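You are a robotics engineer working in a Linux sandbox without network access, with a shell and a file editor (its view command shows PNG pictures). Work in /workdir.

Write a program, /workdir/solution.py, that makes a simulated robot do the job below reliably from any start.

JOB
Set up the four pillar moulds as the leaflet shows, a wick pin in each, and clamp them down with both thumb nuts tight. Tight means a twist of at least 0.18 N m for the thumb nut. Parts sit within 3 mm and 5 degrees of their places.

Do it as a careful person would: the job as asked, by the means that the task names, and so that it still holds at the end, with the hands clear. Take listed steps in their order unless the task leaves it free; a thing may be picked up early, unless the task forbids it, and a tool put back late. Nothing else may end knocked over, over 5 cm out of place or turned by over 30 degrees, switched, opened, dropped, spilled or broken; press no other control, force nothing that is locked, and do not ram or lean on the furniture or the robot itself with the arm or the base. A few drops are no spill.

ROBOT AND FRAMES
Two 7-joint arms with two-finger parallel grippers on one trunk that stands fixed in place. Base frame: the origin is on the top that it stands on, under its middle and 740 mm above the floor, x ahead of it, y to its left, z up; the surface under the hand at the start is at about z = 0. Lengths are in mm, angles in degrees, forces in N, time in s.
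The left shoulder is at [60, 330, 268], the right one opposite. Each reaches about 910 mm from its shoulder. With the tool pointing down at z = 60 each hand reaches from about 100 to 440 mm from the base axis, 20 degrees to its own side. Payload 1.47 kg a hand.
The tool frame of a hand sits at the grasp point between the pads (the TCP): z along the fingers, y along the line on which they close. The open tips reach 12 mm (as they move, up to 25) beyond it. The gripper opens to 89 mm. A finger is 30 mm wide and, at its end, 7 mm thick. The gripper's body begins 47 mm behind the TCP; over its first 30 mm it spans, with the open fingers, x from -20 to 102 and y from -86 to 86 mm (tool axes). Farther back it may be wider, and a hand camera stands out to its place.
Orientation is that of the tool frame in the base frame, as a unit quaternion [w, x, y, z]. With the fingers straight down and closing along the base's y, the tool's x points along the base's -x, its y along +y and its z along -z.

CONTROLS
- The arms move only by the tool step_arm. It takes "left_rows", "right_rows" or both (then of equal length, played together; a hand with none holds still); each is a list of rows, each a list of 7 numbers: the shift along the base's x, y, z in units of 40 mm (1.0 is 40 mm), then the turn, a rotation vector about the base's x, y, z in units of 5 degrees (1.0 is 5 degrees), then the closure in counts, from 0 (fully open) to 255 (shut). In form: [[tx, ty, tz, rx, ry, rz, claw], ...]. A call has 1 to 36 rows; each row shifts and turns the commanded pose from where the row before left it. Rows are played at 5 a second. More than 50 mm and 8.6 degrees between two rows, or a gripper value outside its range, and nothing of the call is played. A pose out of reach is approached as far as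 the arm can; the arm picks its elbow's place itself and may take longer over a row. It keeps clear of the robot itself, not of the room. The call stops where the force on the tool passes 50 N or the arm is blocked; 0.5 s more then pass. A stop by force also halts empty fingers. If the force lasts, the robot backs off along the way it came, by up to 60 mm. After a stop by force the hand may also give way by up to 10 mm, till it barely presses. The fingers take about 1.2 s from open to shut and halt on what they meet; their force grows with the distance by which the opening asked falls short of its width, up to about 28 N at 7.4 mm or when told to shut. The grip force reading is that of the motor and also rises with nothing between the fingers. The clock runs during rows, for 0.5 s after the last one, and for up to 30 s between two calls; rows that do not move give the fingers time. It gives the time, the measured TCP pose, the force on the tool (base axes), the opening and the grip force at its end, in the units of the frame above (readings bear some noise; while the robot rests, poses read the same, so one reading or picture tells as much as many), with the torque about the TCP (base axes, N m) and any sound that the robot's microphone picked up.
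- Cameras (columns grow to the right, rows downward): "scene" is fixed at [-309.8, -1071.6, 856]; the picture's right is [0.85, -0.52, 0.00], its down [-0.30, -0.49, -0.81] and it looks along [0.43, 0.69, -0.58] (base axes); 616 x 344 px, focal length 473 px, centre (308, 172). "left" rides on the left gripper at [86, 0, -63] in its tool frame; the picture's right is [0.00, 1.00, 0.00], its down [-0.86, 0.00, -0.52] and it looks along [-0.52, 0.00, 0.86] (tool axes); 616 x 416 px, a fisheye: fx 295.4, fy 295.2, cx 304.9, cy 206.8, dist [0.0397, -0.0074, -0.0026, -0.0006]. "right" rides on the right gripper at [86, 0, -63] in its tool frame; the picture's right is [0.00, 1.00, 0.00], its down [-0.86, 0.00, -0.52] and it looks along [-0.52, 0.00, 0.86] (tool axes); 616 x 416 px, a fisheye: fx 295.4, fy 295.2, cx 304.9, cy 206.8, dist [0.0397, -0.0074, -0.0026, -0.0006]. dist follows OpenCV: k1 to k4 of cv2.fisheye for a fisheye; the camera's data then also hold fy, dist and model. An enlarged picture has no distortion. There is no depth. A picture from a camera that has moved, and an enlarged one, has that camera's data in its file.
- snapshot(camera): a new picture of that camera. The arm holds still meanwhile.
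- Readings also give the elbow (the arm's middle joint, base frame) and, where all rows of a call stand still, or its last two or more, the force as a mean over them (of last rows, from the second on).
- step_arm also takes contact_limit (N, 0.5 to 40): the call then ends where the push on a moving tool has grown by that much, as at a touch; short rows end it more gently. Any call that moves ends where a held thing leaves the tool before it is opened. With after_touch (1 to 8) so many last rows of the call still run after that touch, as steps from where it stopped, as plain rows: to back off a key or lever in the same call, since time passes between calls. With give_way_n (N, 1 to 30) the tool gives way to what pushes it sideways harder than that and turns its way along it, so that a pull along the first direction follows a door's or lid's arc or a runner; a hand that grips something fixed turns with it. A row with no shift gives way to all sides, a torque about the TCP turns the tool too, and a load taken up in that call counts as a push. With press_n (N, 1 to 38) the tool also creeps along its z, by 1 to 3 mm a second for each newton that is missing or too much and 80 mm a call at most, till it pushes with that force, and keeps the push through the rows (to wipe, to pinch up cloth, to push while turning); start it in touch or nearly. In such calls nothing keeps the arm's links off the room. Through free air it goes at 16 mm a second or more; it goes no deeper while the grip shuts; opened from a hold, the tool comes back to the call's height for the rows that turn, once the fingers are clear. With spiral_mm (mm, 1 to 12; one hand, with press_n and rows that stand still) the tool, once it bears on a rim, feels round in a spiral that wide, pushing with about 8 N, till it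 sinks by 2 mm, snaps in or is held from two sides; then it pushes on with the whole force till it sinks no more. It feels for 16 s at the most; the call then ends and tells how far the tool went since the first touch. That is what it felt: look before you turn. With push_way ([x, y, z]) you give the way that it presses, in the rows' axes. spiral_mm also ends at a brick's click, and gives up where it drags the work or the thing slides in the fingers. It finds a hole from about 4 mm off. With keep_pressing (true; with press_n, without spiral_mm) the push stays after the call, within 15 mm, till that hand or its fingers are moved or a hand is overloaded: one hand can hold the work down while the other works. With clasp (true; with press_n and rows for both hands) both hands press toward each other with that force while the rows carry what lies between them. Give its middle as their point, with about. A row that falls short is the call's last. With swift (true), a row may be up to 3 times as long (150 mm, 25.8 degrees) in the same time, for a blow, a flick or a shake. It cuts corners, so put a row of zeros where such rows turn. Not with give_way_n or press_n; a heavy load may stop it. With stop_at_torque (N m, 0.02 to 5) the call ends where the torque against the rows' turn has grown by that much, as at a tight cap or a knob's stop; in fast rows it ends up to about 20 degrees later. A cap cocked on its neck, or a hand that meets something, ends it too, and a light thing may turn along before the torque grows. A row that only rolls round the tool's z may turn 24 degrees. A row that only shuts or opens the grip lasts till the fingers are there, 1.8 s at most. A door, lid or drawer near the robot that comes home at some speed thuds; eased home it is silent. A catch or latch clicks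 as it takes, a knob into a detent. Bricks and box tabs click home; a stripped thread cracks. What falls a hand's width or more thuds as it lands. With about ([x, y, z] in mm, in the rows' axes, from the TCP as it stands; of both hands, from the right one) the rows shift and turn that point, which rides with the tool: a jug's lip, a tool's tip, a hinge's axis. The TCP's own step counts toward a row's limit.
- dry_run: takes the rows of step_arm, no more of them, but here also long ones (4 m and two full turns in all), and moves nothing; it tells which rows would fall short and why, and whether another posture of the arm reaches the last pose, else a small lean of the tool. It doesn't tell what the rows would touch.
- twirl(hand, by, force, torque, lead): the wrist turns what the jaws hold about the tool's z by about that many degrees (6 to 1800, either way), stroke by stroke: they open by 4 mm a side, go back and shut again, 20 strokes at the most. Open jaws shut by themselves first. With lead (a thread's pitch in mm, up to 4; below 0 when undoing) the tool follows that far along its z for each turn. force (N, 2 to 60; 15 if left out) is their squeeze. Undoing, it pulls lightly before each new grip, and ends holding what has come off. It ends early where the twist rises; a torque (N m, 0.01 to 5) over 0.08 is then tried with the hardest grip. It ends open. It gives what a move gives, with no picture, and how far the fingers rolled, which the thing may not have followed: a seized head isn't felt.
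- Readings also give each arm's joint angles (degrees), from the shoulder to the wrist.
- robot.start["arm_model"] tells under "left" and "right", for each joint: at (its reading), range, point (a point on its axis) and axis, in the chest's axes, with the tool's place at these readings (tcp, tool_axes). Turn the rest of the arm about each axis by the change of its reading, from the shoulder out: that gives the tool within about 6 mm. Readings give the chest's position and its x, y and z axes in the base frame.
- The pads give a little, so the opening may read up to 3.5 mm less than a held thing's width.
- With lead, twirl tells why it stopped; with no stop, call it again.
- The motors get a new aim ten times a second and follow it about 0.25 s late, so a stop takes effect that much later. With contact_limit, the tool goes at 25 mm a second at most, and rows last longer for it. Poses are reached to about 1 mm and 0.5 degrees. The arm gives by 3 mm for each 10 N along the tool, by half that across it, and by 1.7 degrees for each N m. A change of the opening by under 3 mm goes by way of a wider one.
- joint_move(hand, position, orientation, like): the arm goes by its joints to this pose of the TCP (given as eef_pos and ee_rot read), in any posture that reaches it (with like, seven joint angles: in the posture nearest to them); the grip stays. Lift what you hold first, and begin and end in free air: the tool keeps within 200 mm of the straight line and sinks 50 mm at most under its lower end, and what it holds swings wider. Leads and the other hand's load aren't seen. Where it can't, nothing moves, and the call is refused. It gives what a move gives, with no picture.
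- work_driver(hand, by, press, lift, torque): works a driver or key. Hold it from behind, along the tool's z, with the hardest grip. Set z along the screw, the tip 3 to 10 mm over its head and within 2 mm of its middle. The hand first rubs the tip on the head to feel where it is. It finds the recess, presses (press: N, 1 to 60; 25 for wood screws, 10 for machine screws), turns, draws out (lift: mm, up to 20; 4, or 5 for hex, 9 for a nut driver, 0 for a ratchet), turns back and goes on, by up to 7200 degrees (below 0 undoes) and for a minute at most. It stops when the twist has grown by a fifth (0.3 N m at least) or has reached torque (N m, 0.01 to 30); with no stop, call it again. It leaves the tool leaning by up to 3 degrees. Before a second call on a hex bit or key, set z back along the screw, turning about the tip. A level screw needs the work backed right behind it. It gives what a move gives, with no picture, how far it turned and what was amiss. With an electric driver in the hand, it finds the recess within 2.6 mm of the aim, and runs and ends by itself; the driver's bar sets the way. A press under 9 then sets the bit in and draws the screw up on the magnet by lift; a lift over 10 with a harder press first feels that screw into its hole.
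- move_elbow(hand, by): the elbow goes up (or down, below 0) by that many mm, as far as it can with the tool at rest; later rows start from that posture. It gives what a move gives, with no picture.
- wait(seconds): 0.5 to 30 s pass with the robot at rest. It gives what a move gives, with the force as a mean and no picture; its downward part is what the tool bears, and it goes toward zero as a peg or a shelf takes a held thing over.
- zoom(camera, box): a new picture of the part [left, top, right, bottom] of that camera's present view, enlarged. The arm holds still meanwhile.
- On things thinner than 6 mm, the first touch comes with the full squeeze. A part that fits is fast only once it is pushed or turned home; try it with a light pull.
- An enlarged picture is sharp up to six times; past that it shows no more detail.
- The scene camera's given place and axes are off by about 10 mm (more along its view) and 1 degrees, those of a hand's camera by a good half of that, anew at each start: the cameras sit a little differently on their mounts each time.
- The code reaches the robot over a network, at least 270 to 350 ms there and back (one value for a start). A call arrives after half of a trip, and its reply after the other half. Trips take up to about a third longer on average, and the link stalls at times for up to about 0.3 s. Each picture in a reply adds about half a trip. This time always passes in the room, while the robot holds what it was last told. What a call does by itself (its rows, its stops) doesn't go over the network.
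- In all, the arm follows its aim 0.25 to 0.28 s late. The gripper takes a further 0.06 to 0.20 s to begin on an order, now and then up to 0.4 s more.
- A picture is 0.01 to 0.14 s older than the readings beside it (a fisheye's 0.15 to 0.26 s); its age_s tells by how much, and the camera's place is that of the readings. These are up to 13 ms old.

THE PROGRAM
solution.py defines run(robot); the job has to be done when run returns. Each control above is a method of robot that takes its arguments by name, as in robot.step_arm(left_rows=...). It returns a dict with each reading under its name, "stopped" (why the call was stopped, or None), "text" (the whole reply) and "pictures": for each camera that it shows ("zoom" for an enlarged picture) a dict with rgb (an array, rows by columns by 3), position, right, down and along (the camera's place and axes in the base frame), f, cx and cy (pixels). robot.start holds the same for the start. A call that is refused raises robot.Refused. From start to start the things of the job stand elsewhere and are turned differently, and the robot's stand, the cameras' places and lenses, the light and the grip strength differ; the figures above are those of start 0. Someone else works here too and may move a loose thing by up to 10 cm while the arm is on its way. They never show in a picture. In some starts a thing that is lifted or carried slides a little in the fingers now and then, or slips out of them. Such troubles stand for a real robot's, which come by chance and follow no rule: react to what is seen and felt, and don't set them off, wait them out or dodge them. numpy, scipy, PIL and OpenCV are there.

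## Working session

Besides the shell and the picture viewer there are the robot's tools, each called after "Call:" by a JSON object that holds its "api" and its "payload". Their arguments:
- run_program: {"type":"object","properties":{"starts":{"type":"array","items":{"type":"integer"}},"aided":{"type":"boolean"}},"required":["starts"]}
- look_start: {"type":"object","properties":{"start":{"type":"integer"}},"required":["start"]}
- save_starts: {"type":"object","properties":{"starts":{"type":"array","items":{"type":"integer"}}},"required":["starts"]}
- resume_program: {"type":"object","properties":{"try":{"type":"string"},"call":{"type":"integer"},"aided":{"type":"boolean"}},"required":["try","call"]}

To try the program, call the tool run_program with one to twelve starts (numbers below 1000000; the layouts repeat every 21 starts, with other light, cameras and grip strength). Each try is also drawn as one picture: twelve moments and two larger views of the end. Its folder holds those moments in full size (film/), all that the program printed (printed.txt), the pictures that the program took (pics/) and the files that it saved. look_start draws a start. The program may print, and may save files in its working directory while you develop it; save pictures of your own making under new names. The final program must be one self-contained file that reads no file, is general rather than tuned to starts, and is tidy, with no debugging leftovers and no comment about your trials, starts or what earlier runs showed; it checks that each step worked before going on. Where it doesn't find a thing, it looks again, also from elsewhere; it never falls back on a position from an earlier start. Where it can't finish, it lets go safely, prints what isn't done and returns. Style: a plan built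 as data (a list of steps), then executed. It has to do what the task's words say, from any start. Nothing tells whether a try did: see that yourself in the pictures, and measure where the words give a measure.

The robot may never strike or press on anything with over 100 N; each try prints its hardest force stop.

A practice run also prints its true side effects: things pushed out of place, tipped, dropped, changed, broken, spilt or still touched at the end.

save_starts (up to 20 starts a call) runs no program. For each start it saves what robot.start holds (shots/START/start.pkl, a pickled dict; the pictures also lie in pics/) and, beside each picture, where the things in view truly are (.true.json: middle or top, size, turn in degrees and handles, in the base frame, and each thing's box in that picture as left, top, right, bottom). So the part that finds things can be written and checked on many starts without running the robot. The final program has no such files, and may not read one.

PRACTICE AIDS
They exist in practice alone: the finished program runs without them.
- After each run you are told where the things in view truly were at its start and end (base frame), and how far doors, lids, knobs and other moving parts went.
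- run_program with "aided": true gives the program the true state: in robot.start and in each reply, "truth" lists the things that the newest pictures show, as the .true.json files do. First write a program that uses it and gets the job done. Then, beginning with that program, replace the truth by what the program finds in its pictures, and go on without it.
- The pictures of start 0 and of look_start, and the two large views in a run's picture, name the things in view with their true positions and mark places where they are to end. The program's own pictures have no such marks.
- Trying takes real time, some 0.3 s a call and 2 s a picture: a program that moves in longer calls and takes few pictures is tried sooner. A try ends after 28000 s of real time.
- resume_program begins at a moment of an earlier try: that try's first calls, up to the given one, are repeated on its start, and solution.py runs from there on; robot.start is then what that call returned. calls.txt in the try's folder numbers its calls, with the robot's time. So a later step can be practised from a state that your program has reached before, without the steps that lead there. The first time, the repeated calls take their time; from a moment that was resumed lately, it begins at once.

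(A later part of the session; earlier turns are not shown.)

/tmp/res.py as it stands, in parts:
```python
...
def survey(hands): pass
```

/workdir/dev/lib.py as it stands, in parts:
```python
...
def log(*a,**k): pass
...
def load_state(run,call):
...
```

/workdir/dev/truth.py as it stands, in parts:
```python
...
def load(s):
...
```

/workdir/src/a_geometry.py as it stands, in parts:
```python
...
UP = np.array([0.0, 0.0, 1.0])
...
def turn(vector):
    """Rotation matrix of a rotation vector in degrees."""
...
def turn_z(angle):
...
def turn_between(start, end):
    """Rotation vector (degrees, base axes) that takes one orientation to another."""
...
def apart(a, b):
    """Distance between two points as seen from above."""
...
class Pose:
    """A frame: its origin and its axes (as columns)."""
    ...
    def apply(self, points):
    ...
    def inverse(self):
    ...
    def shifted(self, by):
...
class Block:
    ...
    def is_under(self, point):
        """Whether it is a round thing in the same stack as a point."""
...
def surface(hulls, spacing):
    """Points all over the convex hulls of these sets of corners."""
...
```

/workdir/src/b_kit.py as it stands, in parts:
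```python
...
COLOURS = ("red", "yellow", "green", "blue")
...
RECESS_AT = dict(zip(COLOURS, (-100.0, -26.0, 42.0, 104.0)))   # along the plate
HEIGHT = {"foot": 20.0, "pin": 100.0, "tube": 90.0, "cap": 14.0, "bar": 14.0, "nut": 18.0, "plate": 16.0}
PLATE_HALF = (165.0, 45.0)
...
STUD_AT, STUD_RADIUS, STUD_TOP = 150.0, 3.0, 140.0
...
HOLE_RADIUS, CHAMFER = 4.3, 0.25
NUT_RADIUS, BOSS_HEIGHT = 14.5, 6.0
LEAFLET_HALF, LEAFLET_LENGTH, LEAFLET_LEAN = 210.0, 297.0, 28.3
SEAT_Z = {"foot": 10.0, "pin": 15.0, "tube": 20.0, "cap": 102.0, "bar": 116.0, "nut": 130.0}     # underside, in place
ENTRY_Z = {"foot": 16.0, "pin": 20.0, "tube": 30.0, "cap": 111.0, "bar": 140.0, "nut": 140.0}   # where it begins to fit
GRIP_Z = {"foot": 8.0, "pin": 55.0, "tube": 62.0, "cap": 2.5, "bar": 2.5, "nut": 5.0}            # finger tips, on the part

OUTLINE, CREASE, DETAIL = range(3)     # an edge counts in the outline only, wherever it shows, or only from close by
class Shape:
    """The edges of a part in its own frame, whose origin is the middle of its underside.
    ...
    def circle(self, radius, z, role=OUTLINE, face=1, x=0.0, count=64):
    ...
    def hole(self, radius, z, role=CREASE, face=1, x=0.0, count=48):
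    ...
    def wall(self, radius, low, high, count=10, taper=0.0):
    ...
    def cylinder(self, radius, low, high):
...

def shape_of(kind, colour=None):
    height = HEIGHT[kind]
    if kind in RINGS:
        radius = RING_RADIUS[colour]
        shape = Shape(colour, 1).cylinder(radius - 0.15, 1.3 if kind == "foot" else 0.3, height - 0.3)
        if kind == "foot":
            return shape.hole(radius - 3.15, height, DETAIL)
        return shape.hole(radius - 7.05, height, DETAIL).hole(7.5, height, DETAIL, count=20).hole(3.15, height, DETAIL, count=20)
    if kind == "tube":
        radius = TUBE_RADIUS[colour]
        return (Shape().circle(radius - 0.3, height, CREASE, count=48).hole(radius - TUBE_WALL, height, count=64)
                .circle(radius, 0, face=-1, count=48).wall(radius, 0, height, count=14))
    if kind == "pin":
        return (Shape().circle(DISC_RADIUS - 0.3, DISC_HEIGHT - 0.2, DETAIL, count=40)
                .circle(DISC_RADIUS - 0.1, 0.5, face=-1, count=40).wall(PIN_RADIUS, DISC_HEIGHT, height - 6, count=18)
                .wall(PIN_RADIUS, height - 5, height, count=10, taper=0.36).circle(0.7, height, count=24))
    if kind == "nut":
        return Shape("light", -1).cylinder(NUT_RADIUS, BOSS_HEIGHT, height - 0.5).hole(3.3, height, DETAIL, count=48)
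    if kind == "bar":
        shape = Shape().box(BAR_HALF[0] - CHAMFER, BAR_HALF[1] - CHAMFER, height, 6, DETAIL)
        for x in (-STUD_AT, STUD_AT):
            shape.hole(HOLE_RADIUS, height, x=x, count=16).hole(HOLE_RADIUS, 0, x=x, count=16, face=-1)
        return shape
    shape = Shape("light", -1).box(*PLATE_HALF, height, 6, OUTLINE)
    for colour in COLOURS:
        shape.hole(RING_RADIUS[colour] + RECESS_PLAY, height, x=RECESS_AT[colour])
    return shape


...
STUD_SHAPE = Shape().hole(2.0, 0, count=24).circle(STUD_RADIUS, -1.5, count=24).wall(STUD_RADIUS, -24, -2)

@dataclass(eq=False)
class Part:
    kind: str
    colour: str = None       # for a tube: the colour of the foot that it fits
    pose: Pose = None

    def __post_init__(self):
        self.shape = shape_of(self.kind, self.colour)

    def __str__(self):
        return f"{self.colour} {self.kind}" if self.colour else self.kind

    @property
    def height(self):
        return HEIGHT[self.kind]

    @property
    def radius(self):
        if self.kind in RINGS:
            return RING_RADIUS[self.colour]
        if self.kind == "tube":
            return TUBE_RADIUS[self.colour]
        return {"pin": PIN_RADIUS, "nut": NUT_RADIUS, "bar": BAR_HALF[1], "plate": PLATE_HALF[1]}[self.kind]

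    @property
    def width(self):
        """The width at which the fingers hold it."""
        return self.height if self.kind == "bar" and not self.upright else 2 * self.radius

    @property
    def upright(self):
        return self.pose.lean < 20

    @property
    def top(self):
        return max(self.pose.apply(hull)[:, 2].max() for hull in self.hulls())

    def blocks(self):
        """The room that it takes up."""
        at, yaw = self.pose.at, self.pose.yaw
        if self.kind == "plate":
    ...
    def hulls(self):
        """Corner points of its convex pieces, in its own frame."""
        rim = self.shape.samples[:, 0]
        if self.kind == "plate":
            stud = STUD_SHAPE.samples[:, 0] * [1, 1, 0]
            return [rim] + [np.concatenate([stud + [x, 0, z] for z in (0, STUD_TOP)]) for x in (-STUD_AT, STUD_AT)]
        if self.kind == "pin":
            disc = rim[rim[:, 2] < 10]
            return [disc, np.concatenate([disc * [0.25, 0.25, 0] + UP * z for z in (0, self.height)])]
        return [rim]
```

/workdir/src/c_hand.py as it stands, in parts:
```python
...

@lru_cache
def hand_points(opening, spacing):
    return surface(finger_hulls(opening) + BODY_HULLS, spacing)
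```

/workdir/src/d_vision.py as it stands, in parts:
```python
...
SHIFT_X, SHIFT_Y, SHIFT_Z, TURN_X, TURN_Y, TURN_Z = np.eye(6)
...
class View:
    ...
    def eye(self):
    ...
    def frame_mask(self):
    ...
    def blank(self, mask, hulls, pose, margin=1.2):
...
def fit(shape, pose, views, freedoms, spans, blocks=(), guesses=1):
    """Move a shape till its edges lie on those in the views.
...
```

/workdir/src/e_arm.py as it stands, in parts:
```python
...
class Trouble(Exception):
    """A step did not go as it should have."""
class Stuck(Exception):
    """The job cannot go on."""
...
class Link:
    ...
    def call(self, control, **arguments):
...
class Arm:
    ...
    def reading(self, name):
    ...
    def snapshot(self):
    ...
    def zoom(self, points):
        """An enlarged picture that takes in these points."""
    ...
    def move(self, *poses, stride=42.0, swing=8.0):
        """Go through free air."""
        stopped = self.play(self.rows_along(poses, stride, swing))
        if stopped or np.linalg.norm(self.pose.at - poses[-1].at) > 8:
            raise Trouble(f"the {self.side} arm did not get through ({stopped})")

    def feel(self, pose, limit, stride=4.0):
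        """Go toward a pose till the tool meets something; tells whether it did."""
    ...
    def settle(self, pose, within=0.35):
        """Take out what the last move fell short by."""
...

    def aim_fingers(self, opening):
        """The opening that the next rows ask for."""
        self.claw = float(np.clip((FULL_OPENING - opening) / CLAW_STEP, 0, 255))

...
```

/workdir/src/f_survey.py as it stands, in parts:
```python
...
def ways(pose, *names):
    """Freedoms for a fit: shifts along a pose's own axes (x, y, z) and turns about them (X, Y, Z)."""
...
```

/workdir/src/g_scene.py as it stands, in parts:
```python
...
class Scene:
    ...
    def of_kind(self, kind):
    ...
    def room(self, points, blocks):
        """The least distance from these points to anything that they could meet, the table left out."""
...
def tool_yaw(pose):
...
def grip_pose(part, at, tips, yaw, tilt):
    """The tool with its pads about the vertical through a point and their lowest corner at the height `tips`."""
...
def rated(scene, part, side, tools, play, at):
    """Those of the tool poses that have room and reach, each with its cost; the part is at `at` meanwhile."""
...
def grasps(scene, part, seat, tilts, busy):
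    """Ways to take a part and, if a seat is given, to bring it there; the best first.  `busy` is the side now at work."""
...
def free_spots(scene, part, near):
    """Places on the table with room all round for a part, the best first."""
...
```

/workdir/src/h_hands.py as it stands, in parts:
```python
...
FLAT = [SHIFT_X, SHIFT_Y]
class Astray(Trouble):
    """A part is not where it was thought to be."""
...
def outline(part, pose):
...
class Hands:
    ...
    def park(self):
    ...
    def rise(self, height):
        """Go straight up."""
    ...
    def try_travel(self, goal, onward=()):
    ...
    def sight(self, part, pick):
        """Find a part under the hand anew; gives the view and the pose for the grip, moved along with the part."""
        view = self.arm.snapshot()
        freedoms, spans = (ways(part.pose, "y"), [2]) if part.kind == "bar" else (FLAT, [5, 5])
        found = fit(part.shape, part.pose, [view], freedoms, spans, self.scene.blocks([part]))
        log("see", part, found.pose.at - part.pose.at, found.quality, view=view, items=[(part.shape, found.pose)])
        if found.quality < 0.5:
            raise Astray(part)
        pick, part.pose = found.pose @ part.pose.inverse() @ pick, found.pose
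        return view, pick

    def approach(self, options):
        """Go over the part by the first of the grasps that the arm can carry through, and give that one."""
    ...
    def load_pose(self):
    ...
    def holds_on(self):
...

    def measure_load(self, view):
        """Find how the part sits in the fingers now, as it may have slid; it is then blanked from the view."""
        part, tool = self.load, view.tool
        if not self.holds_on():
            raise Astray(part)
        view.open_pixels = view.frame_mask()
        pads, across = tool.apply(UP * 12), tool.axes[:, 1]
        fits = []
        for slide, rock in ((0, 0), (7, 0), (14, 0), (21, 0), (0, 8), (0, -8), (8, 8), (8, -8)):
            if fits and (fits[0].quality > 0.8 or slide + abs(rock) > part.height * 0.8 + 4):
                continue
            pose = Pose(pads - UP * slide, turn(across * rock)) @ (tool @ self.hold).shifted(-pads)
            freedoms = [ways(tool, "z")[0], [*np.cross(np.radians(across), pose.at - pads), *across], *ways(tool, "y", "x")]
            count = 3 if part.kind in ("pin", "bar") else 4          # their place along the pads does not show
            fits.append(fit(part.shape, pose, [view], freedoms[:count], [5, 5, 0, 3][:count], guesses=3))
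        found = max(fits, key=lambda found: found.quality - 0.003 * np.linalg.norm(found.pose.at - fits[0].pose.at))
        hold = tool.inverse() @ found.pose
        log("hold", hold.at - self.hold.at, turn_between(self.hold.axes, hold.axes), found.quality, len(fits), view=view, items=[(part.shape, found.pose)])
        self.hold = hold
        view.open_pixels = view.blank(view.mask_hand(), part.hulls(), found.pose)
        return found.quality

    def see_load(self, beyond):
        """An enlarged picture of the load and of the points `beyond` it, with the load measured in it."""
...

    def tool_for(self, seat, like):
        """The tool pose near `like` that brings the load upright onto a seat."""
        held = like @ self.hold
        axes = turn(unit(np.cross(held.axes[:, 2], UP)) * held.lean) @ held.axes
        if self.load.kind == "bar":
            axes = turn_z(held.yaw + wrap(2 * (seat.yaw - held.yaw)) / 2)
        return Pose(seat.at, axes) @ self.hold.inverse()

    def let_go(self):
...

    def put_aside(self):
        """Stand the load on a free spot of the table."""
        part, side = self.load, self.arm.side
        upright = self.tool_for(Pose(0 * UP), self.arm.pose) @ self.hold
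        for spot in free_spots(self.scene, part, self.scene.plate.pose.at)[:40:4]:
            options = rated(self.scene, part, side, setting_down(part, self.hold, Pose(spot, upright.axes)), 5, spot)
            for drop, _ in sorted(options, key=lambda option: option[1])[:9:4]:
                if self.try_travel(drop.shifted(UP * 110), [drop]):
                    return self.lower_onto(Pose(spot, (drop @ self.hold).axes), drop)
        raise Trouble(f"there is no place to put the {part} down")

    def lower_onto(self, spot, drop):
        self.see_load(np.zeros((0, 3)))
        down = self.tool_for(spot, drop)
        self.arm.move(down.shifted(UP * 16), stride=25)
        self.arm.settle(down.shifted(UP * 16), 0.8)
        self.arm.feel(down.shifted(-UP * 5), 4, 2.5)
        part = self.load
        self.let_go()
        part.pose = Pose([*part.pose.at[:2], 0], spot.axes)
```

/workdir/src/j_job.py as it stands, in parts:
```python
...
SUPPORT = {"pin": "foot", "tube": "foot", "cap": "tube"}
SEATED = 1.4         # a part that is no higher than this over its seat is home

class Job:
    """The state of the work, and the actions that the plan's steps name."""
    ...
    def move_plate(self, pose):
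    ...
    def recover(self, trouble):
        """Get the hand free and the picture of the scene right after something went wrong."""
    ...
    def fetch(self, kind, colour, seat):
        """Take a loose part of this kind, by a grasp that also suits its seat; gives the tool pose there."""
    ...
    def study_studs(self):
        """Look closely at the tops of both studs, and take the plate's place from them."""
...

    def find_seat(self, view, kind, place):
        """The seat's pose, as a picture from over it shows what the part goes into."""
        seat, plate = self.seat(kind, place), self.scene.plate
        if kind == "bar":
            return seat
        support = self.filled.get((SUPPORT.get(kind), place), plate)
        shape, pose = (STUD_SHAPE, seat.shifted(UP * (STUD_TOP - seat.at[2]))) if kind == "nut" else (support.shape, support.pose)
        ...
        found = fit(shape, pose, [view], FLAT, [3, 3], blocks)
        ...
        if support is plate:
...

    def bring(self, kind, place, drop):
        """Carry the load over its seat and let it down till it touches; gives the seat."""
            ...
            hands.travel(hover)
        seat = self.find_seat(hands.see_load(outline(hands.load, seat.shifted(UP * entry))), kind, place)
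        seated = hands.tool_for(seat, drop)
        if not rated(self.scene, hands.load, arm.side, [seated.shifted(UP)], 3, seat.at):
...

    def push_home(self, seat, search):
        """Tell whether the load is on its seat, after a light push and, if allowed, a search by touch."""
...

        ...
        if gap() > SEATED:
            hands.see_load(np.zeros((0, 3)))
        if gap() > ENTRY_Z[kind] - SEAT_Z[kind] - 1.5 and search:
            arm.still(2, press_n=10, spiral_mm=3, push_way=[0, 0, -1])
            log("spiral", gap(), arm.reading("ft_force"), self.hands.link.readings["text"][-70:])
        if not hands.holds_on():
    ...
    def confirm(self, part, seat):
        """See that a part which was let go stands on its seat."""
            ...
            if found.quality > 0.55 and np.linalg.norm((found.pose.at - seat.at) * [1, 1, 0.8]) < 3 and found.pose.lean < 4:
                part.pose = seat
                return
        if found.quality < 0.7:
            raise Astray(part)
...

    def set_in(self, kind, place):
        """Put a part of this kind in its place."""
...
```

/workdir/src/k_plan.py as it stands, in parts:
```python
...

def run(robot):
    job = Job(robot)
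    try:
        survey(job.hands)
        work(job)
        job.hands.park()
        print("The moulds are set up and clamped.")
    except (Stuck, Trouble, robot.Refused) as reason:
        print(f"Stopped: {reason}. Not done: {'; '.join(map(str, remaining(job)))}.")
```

```bash
cd /workdir; cat > dev/ed.py <<'E'
def sub(f,a,b):
    f='/workdir/src/'+f; s=open(f).read(); assert s.count(a)==1,(f,a,s.count(a)); open(f,'w').write(s.replace(a,b))
def between(f,a,b,new):
    f='/workdir/src/'+f; s=open(f).read(); i=s.index(a); j=s.index(b,i+1) if b else len(s); open(f,'w').write(s[:i]+new+s[j:])
E
python3 - <<'E'
import sys; sys.path.insert(0,'dev')
from ed import *
sub('b_kit.py','"nut": 18.0','"nut": 16.8')
sub('b_kit.py','NUT_RADIUS, BOSS_HEIGHT = 14.5, 6.0','NUT_RADIUS, BOSS_HEIGHT, PITCH = 14.6, 7.3, 1.0')
sub('b_kit.py','"bar": 116.0, "nut": 130.0}','"bar": 116.0, "nut": 136.2}')
sub('b_kit.py','''GRIP_Z = ''','''CLAMPED_Z = 130.0        # the underside of a nut that is screwed down
GRIP_Z = ''')
sub('b_kit.py','''def shape_of(kind, colour=None):
''','''@lru_cache
def shape_of(kind, colour=None, sunk=False):
''')
sub('b_kit.py','1.3 if kind == "foot" else 0.3','5.0 if sunk else 1.3 if kind == "foot" else 0.3')
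sub('b_kit.py','''        return Shape("light", -1).cylinder(NUT_RADIUS, BOSS_HEIGHT, height - 0.5).hole(3.3, height, DETAIL, count=48)
''','''        return (Shape("light", -1).circle(NUT_RADIUS - 1, height).circle(NUT_RADIUS, BOSS_HEIGHT, face=-1)
                .wall(NUT_RADIUS, BOSS_HEIGHT, height - 1, 3).hole(3.3, height, DETAIL, count=40))
''')
sub('b_kit.py','''    def __post_init__(self):
        self.shape = shape_of(self.kind, self.colour)

''','')
sub('b_kit.py','''    @property
    def height(self):''','''    @property
    def shape(self):
        in_recess = self.kind == "foot" and self.pose is not None and abs(self.pose.at[2] - SEAT_Z["foot"]) < 3
        return shape_of(self.kind, self.colour, in_recess)

    @property
    def height(self):''')
sub('b_kit.py','''        return [rim]
''','''        return [np.vstack([rim, rim * [0.5, 0.5, 0]])] if self.kind == "nut" else [rim]
''')
sub('h_hands.py','pick, part.pose = found.pose @ part.pose.inverse() @ pick, found.pose','pick, part.pose = pick.shifted(found.pose.at - part.pose.at), found.pose')
between('h_hands.py','    def measure_load','    def tool_for','''    def measure_load(self):
        """Find how the part sits in the fingers now, as it may have slid."""
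        part, points = self.load, outline(self.load, self.load_pose)
        if not self.holds_on():
            raise Astray(part)
        view = self.arm.snapshot() if part.kind == "bar" else self.arm.zoom(np.vstack([points, points - UP * 14]))
        view.open_pixels = view.frame_mask()
        tool = view.tool
        pads, across = tool.apply(UP * 12), tool.axes[:, 1]
        count = 3 if part.kind in ("pin", "bar", "nut") else 4          # their place along the pads does not show well

        def attempt(slide, rock, spans):
            pose = Pose(pads - UP * slide, turn(across * rock)) @ (tool @ self.hold).shifted(-pads)
            freedoms = [*ways(tool, "z"), [*np.cross(np.radians(across), pose.at - pads), *across], *ways(tool, "y", "x")]
            return fit(part.shape, pose, [view], freedoms[:count], spans[:count], guesses=3)

        fits = [attempt(0, 0, [0, 0, 0, 0])]
        if fits[0].quality < 0.85:
            fits += [attempt(slide, rock, [5, 5, 0, 3])
                     for slide, rock in ((0, 0), (7, 0), (14, 0), (21, 0), (28, 0), (0, 8), (0, -8), (8, 8), (8, -8))
                     if slide + abs(rock) <= part.height * 0.8 + 4]
        found = max(fits, key=lambda found: found.quality - 0.06 * min(np.linalg.norm(found.pose.at - fits[0].pose.at), 1.4))
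        hold = tool.inverse() @ found.pose
        log("hold", hold.at - self.hold.at, turn_between(self.hold.axes, hold.axes), fits[0].quality, found.quality, view=view, items=[(part.shape, found.pose)])
        if found.quality < 0.5:
            raise Trouble(f"the {part} does not sit well in the fingers")
        self.hold = hold

    def look_past_load(self, points):
        """An enlarged picture of these points, with the load blanked from it."""
        view = self.arm.zoom(points)
        view.blank(view.open_pixels, self.load.hulls(), self.load_pose)
        return view

''')
between('h_hands.py','    def put_aside',None,'''    def put_aside(self):
        """Stand the load on a free spot of the table."""
        part, scene = self.load, self.scene
        upright = (self.tool_for(Pose(0 * UP), self.arm.pose) @ self.hold).axes
        body, blocks = surface(part.hulls(), 8) + UP, scene.blocks([part])
        for spot in free_spots(scene, part, scene.plate.pose.at)[:60:3]:
            seats = [Pose(spot, turn_z(yaw) @ upright) for yaw in range(0, 360, 10)]
            tools = [seat @ self.hold.inverse() for seat in seats if scene.room(seat.apply(body), blocks) > 15]
            for drop, _ in sorted(rated(scene, part, self.arm.side, tools, 5, spot), key=lambda option: option[1])[:9:4]:
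                if self.try_travel(drop.shifted(UP * 110), [drop]):
                    return self.lower_onto(Pose(spot, (drop @ self.hold).axes), drop)
        raise Trouble(f"there is no place to put the {part} down")

    def lower_onto(self, spot, drop):
        self.measure_load()
        down = self.tool_for(spot, drop)
        self.arm.move(down.shifted(UP * 16), stride=25)
        self.arm.settle(down.shifted(UP * 16), 0.8)
        self.arm.feel(down.shifted(-UP * 5), 4, 2.5)
        part = self.load
        self.let_go()
        part.pose = Pose([*part.pose.at[:2], 0], spot.axes)


''')
sub('e_arm.py','''        if stopped or np.linalg.norm(self.pose.at - poses[-1].at) > 8:
''','''        if stopped or np.linalg.norm(self.pose.at - poses[-1].at) > 8:
            log("short", self.pose.at, poses[-1].at, self.reading("joint angles"), self.link.readings["text"][-200:].replace("\\n", " "))
''')
sub('e_arm.py','''    def aim_fingers''','''    def twirl(self, degrees, **options):
        """Screw what lies between the fingers in or out; tells why that stopped early, if it did."""
        reply = self.link.call("twirl", hand=self.side, by=float(degrees), lead=float(np.sign(degrees) * PITCH), **options)
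        log("twirl", degrees, reply.get("fingers rolled"), reply["stopped"], reply.get("heard"), self.pose.at, self.opening, reply["time"])
        self.aim_fingers(max(self.opening, 42))
        return reply["stopped"]

    def aim_fingers''')
between('j_job.py','    def find_seat','    def bring','''    def find_seat(self, kind, place):
        """The seat's pose, as a picture from over it shows what the part goes into."""
        seat, plate = self.seat(kind, place), self.scene.plate
        if kind == "bar":
            return seat
        support = self.filled.get((SUPPORT.get(kind), place), plate)
        shape, pose = (STUD_SHAPE, seat.shifted(UP * (STUD_TOP - seat.at[2]))) if kind == "nut" else (support.shape, support.pose)
        view = self.hands.look_past_load(Pose([*seat.at[:2], ENTRY_Z[kind]]).apply(36 * np.vstack([np.eye(3), -np.eye(3)]) * [1, 1, 0.5]))
        blocks = [block for block in self.scene.blocks([self.hands.load, support]) if not block.is_under(seat.at)]
        found = fit(shape, pose, [view], FLAT, [3, 3], blocks, guesses=2)
        log("seat", found.pose.at - pose.at, found.quality, found.points, view=view, items=[(shape, found.pose)])
        if found.quality < 0.45:
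            raise Astray(support)
        if support is plate:
            self.move_plate(plate.pose.shifted(found.pose.at - pose.at))
            return self.seat(kind, place)
        support.pose = found.pose
        return Pose([*support.pose.at[:2], seat.at[2]], seat.axes)

''')
sub('j_job.py','''        seat = self.find_seat(hands.see_load(outline(hands.load, seat.shifted(UP * entry))), kind, place)
''','''        hands.measure_load()
        seat = self.find_seat(kind, place)
''')
sub('j_job.py','            hands.see_load(np.zeros((0, 3)))','            hands.measure_load()')
sub('j_job.py','''arm.reading("ft_force"), self.hands.link.readings["text"][-70:])''','''arm.reading("ft_force"), self.hands.link.readings["stopped"])''')
sub('j_job.py','''                part.pose = seat
                return
''','''                part.pose = fit(part.shape, seat, [view], FLAT, [1.5, 1.5], blocks).pose if part.kind != "bar" else seat
                return
''')
between('j_job.py','    def set_in',None,'''    def insert(self, kind, place):
        """Fetch a part and put it on its seat, where the hand still holds it; gives the part and the seat."""
        drop = self.fetch(kind, place, self.seat(kind, place))
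        part = self.hands.load
        for attempt in range(4):
            seat = self.bring(kind, place, drop)
            if self.push_home(seat, attempt > 0):
                return part, Pose(seat.at, turn_z(self.hands.load_pose.yaw))
        raise Trouble(f"the {part} would not go in")

    def set_in(self, kind, place):
        """Put a part of this kind in its place."""
        if kind == "bar":
            self.study_studs()
        part, seat = self.insert(kind, place)
        self.hands.let_go()
        self.confirm(part, seat)
        self.filled[kind, place] = part

    # -- the nuts

    def gauge(self, nut):
        """How far a nut under the open fingers stands over the bar."""
        view = self.hands.arm.zoom(np.vstack([outline(nut, nut.pose.shifted(UP * rise)) for rise in (-4, 4)]))
        found = fit(nut.shape, nut.pose, [view], [SHIFT_Z], [7], guesses=3)
        log("gauge", found.pose.at[2], found.quality, view=view, items=[(nut.shape, found.pose)])
        if found.quality < 0.4:
            raise Astray(nut)
        nut.pose = found.pose
        return nut.pose.at[2] - CLAMPED_Z

    def turn_nut(self, nut, degrees, **options):
        """Put the fingers round a nut on its stud and turn it; tells whether the twist rose, and how far it has yet to go."""
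        hands = self.hands
        if not hands.arm or apart(hands.arm.pose.at, nut.pose.at) > 4:
            options_at_hand = grasps(self.scene, nut, None, (0,), hands.arm and hands.arm.side)
            if not options_at_hand or not hands.approach(options_at_hand):
                raise Trouble("the fingers cannot get at the nut")
            self.gauge(nut)
        arm = hands.arm
        grip = grip_pose(nut, nut.pose.at, nut.pose.at[2] + GRIP_Z["nut"], tool_yaw(arm.pose), 0)
        arm.feel(grip, 6)
        arm.settle(grip, 0.6)
        stopped = arm.twirl(degrees, **options) or ""
        return "twist" in stopped, self.gauge(nut)

    def screw_on(self, kind, place):
        """Put a nut on its stud and start it on the thread."""
        nut, seat = self.insert(kind, place)
        nut.pose, self.hands.load = seat, None
        self.filled[kind, place] = nut
        self.hands.arm.twirl(540)
        self.gauge(nut)

    def run_down(self, kind, place):
        """Screw a nut down till it all but meets the bar; alone, it would lever the other end up."""
        nut = self.filled[kind, place]
        gap = nut.pose.at[2] - CLAMPED_Z
        for _ in range(8):
            if gap < 1.0:
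                return
            bound, gap = self.turn_nut(nut, min(900, 360 * (gap - 0.5) / PITCH))
            if bound and gap > 2.5:
                _, gap = self.turn_nut(nut, -400)
            elif bound:
                return
        raise Trouble("the nut does not run down its thread")

    def tighten(self, kind, place):
        for _ in range(3):
            bound, gap = self.turn_nut(self.filled[kind, place], 720, torque=TIGHT)
            if bound and gap < 2:
                return
        raise Trouble("the nut does not come tight")


''')
sub('j_job.py','SEATED = 1.4 ','TIGHT = 0.28         # N m, well over the 0.18 that count as tight\nSEATED = 1.4 ')
between('k_plan.py','@dataclass','def run(','''@dataclass(eq=False)
class Step:
    action: object       # the method of Job that does it
    kind: str
    place: object = None
    done: bool = False

    def __str__(self):
        where = {-STUD_AT: " at the red end", STUD_AT: " at the blue end", None: ""}.get(self.place, f" of the {self.place} mould")
        return f"{self.action.__name__.replace('_', ' ')} the {self.kind}{where}"


def make_plan():
    """The leaflet's steps.  The nuts are tightened in turn, and the first once more."""
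    return [*(Step(Job.set_in, kind, colour) for kind in ("foot", "pin", "tube", "cap") for colour in COLOURS),
            Step(Job.set_in, "bar"),
            *(Step(action, "nut", stud) for stud in (-STUD_AT, STUD_AT) for action in (Job.screw_on, Job.run_down)),
            *(Step(Job.tighten, "nut", stud) for stud in (STUD_AT, -STUD_AT, STUD_AT))]


ATTEMPTS = 6


def remaining(job, plan):
    """The steps still to do; one whose part is no longer in its place is open again."""
    for step in plan:
        step.done = (step.kind, step.place) in job.filled and (step.done or step.action in (Job.set_in, Job.screw_on))
    return [step for step in plan if not step.done]


def work(job, plan):
    """Do the first open step till none is left."""
    failures = dict.fromkeys(plan, 0)
    trouble = None
    while remaining(job, plan):
        step = remaining(job, plan)[0]
        try:
            if trouble:
                job.recover(trouble)
                trouble = None
            else:
                log("STEP", step, job=job)
                step.action(job, step.kind, step.place)
                step.done = True
                job.vouched.clear()
        except Trouble as new:
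            print(f"{step}: {new}")
            log("TROUBLE", new)
            trouble = new
            failures[step] += 1
            if failures[step] >= ATTEMPTS:
                raise Stuck(f"could not {step}") from new


''')
between('k_plan.py','def run(',None,'''def run(robot):
    job, plan = Job(robot), make_plan()
    try:
        survey(job.hands)
        work(job, plan)
        job.hands.rise(230)
        job.hands.park()
        print("The moulds are set up and clamped.")
    except (Stuck, Trouble, robot.Refused) as reason:
        print(f"Stopped: {reason}. Not done: {'; '.join(map(str, remaining(job, plan)[:1]))}.")
''')
E
grep -n "see_load\|PLAN\|\.shape = " src/*.py; dev/build.sh dev/dbg.py; python3 - <<'E'
import sys; sys.path.insert(0,'/workdir/dev')
from lib import *
sc,S=load_state('018_start7',442)
n=sc.of_kind('nut')[0]
for along in (-150,150):
    n.pose=sc.plate.pose@Pose([along,0,130.5]); b=sc.of_kind('bar')[0]; b.pose=sc.plate.pose@Pose([0,0,116])
    print([(g.side,round(g.cost)) for g in grasps(sc,n,None,(0,),'left')][:5])
print([str(s) for s in make_plan()][-9:])
E
```

```text
1921 solution.py
[('left', 0), ('left', 0), ('left', 0), ('left', 0), ('left', 0)]
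[('right', 4), ('right', 4), ('right', 4), ('right', 4), ('right', 4)]
['set in the cap of the blue mould', 'set in the bar', 'screw on the nut at the red end', 'run down the nut at the red end', 'screw on the nut at the blue end', 'run down the nut at the blue end', 'tighten the nut at the blue end', 'tighten the nut at the red end', 'tighten the nut at the blue end']
```

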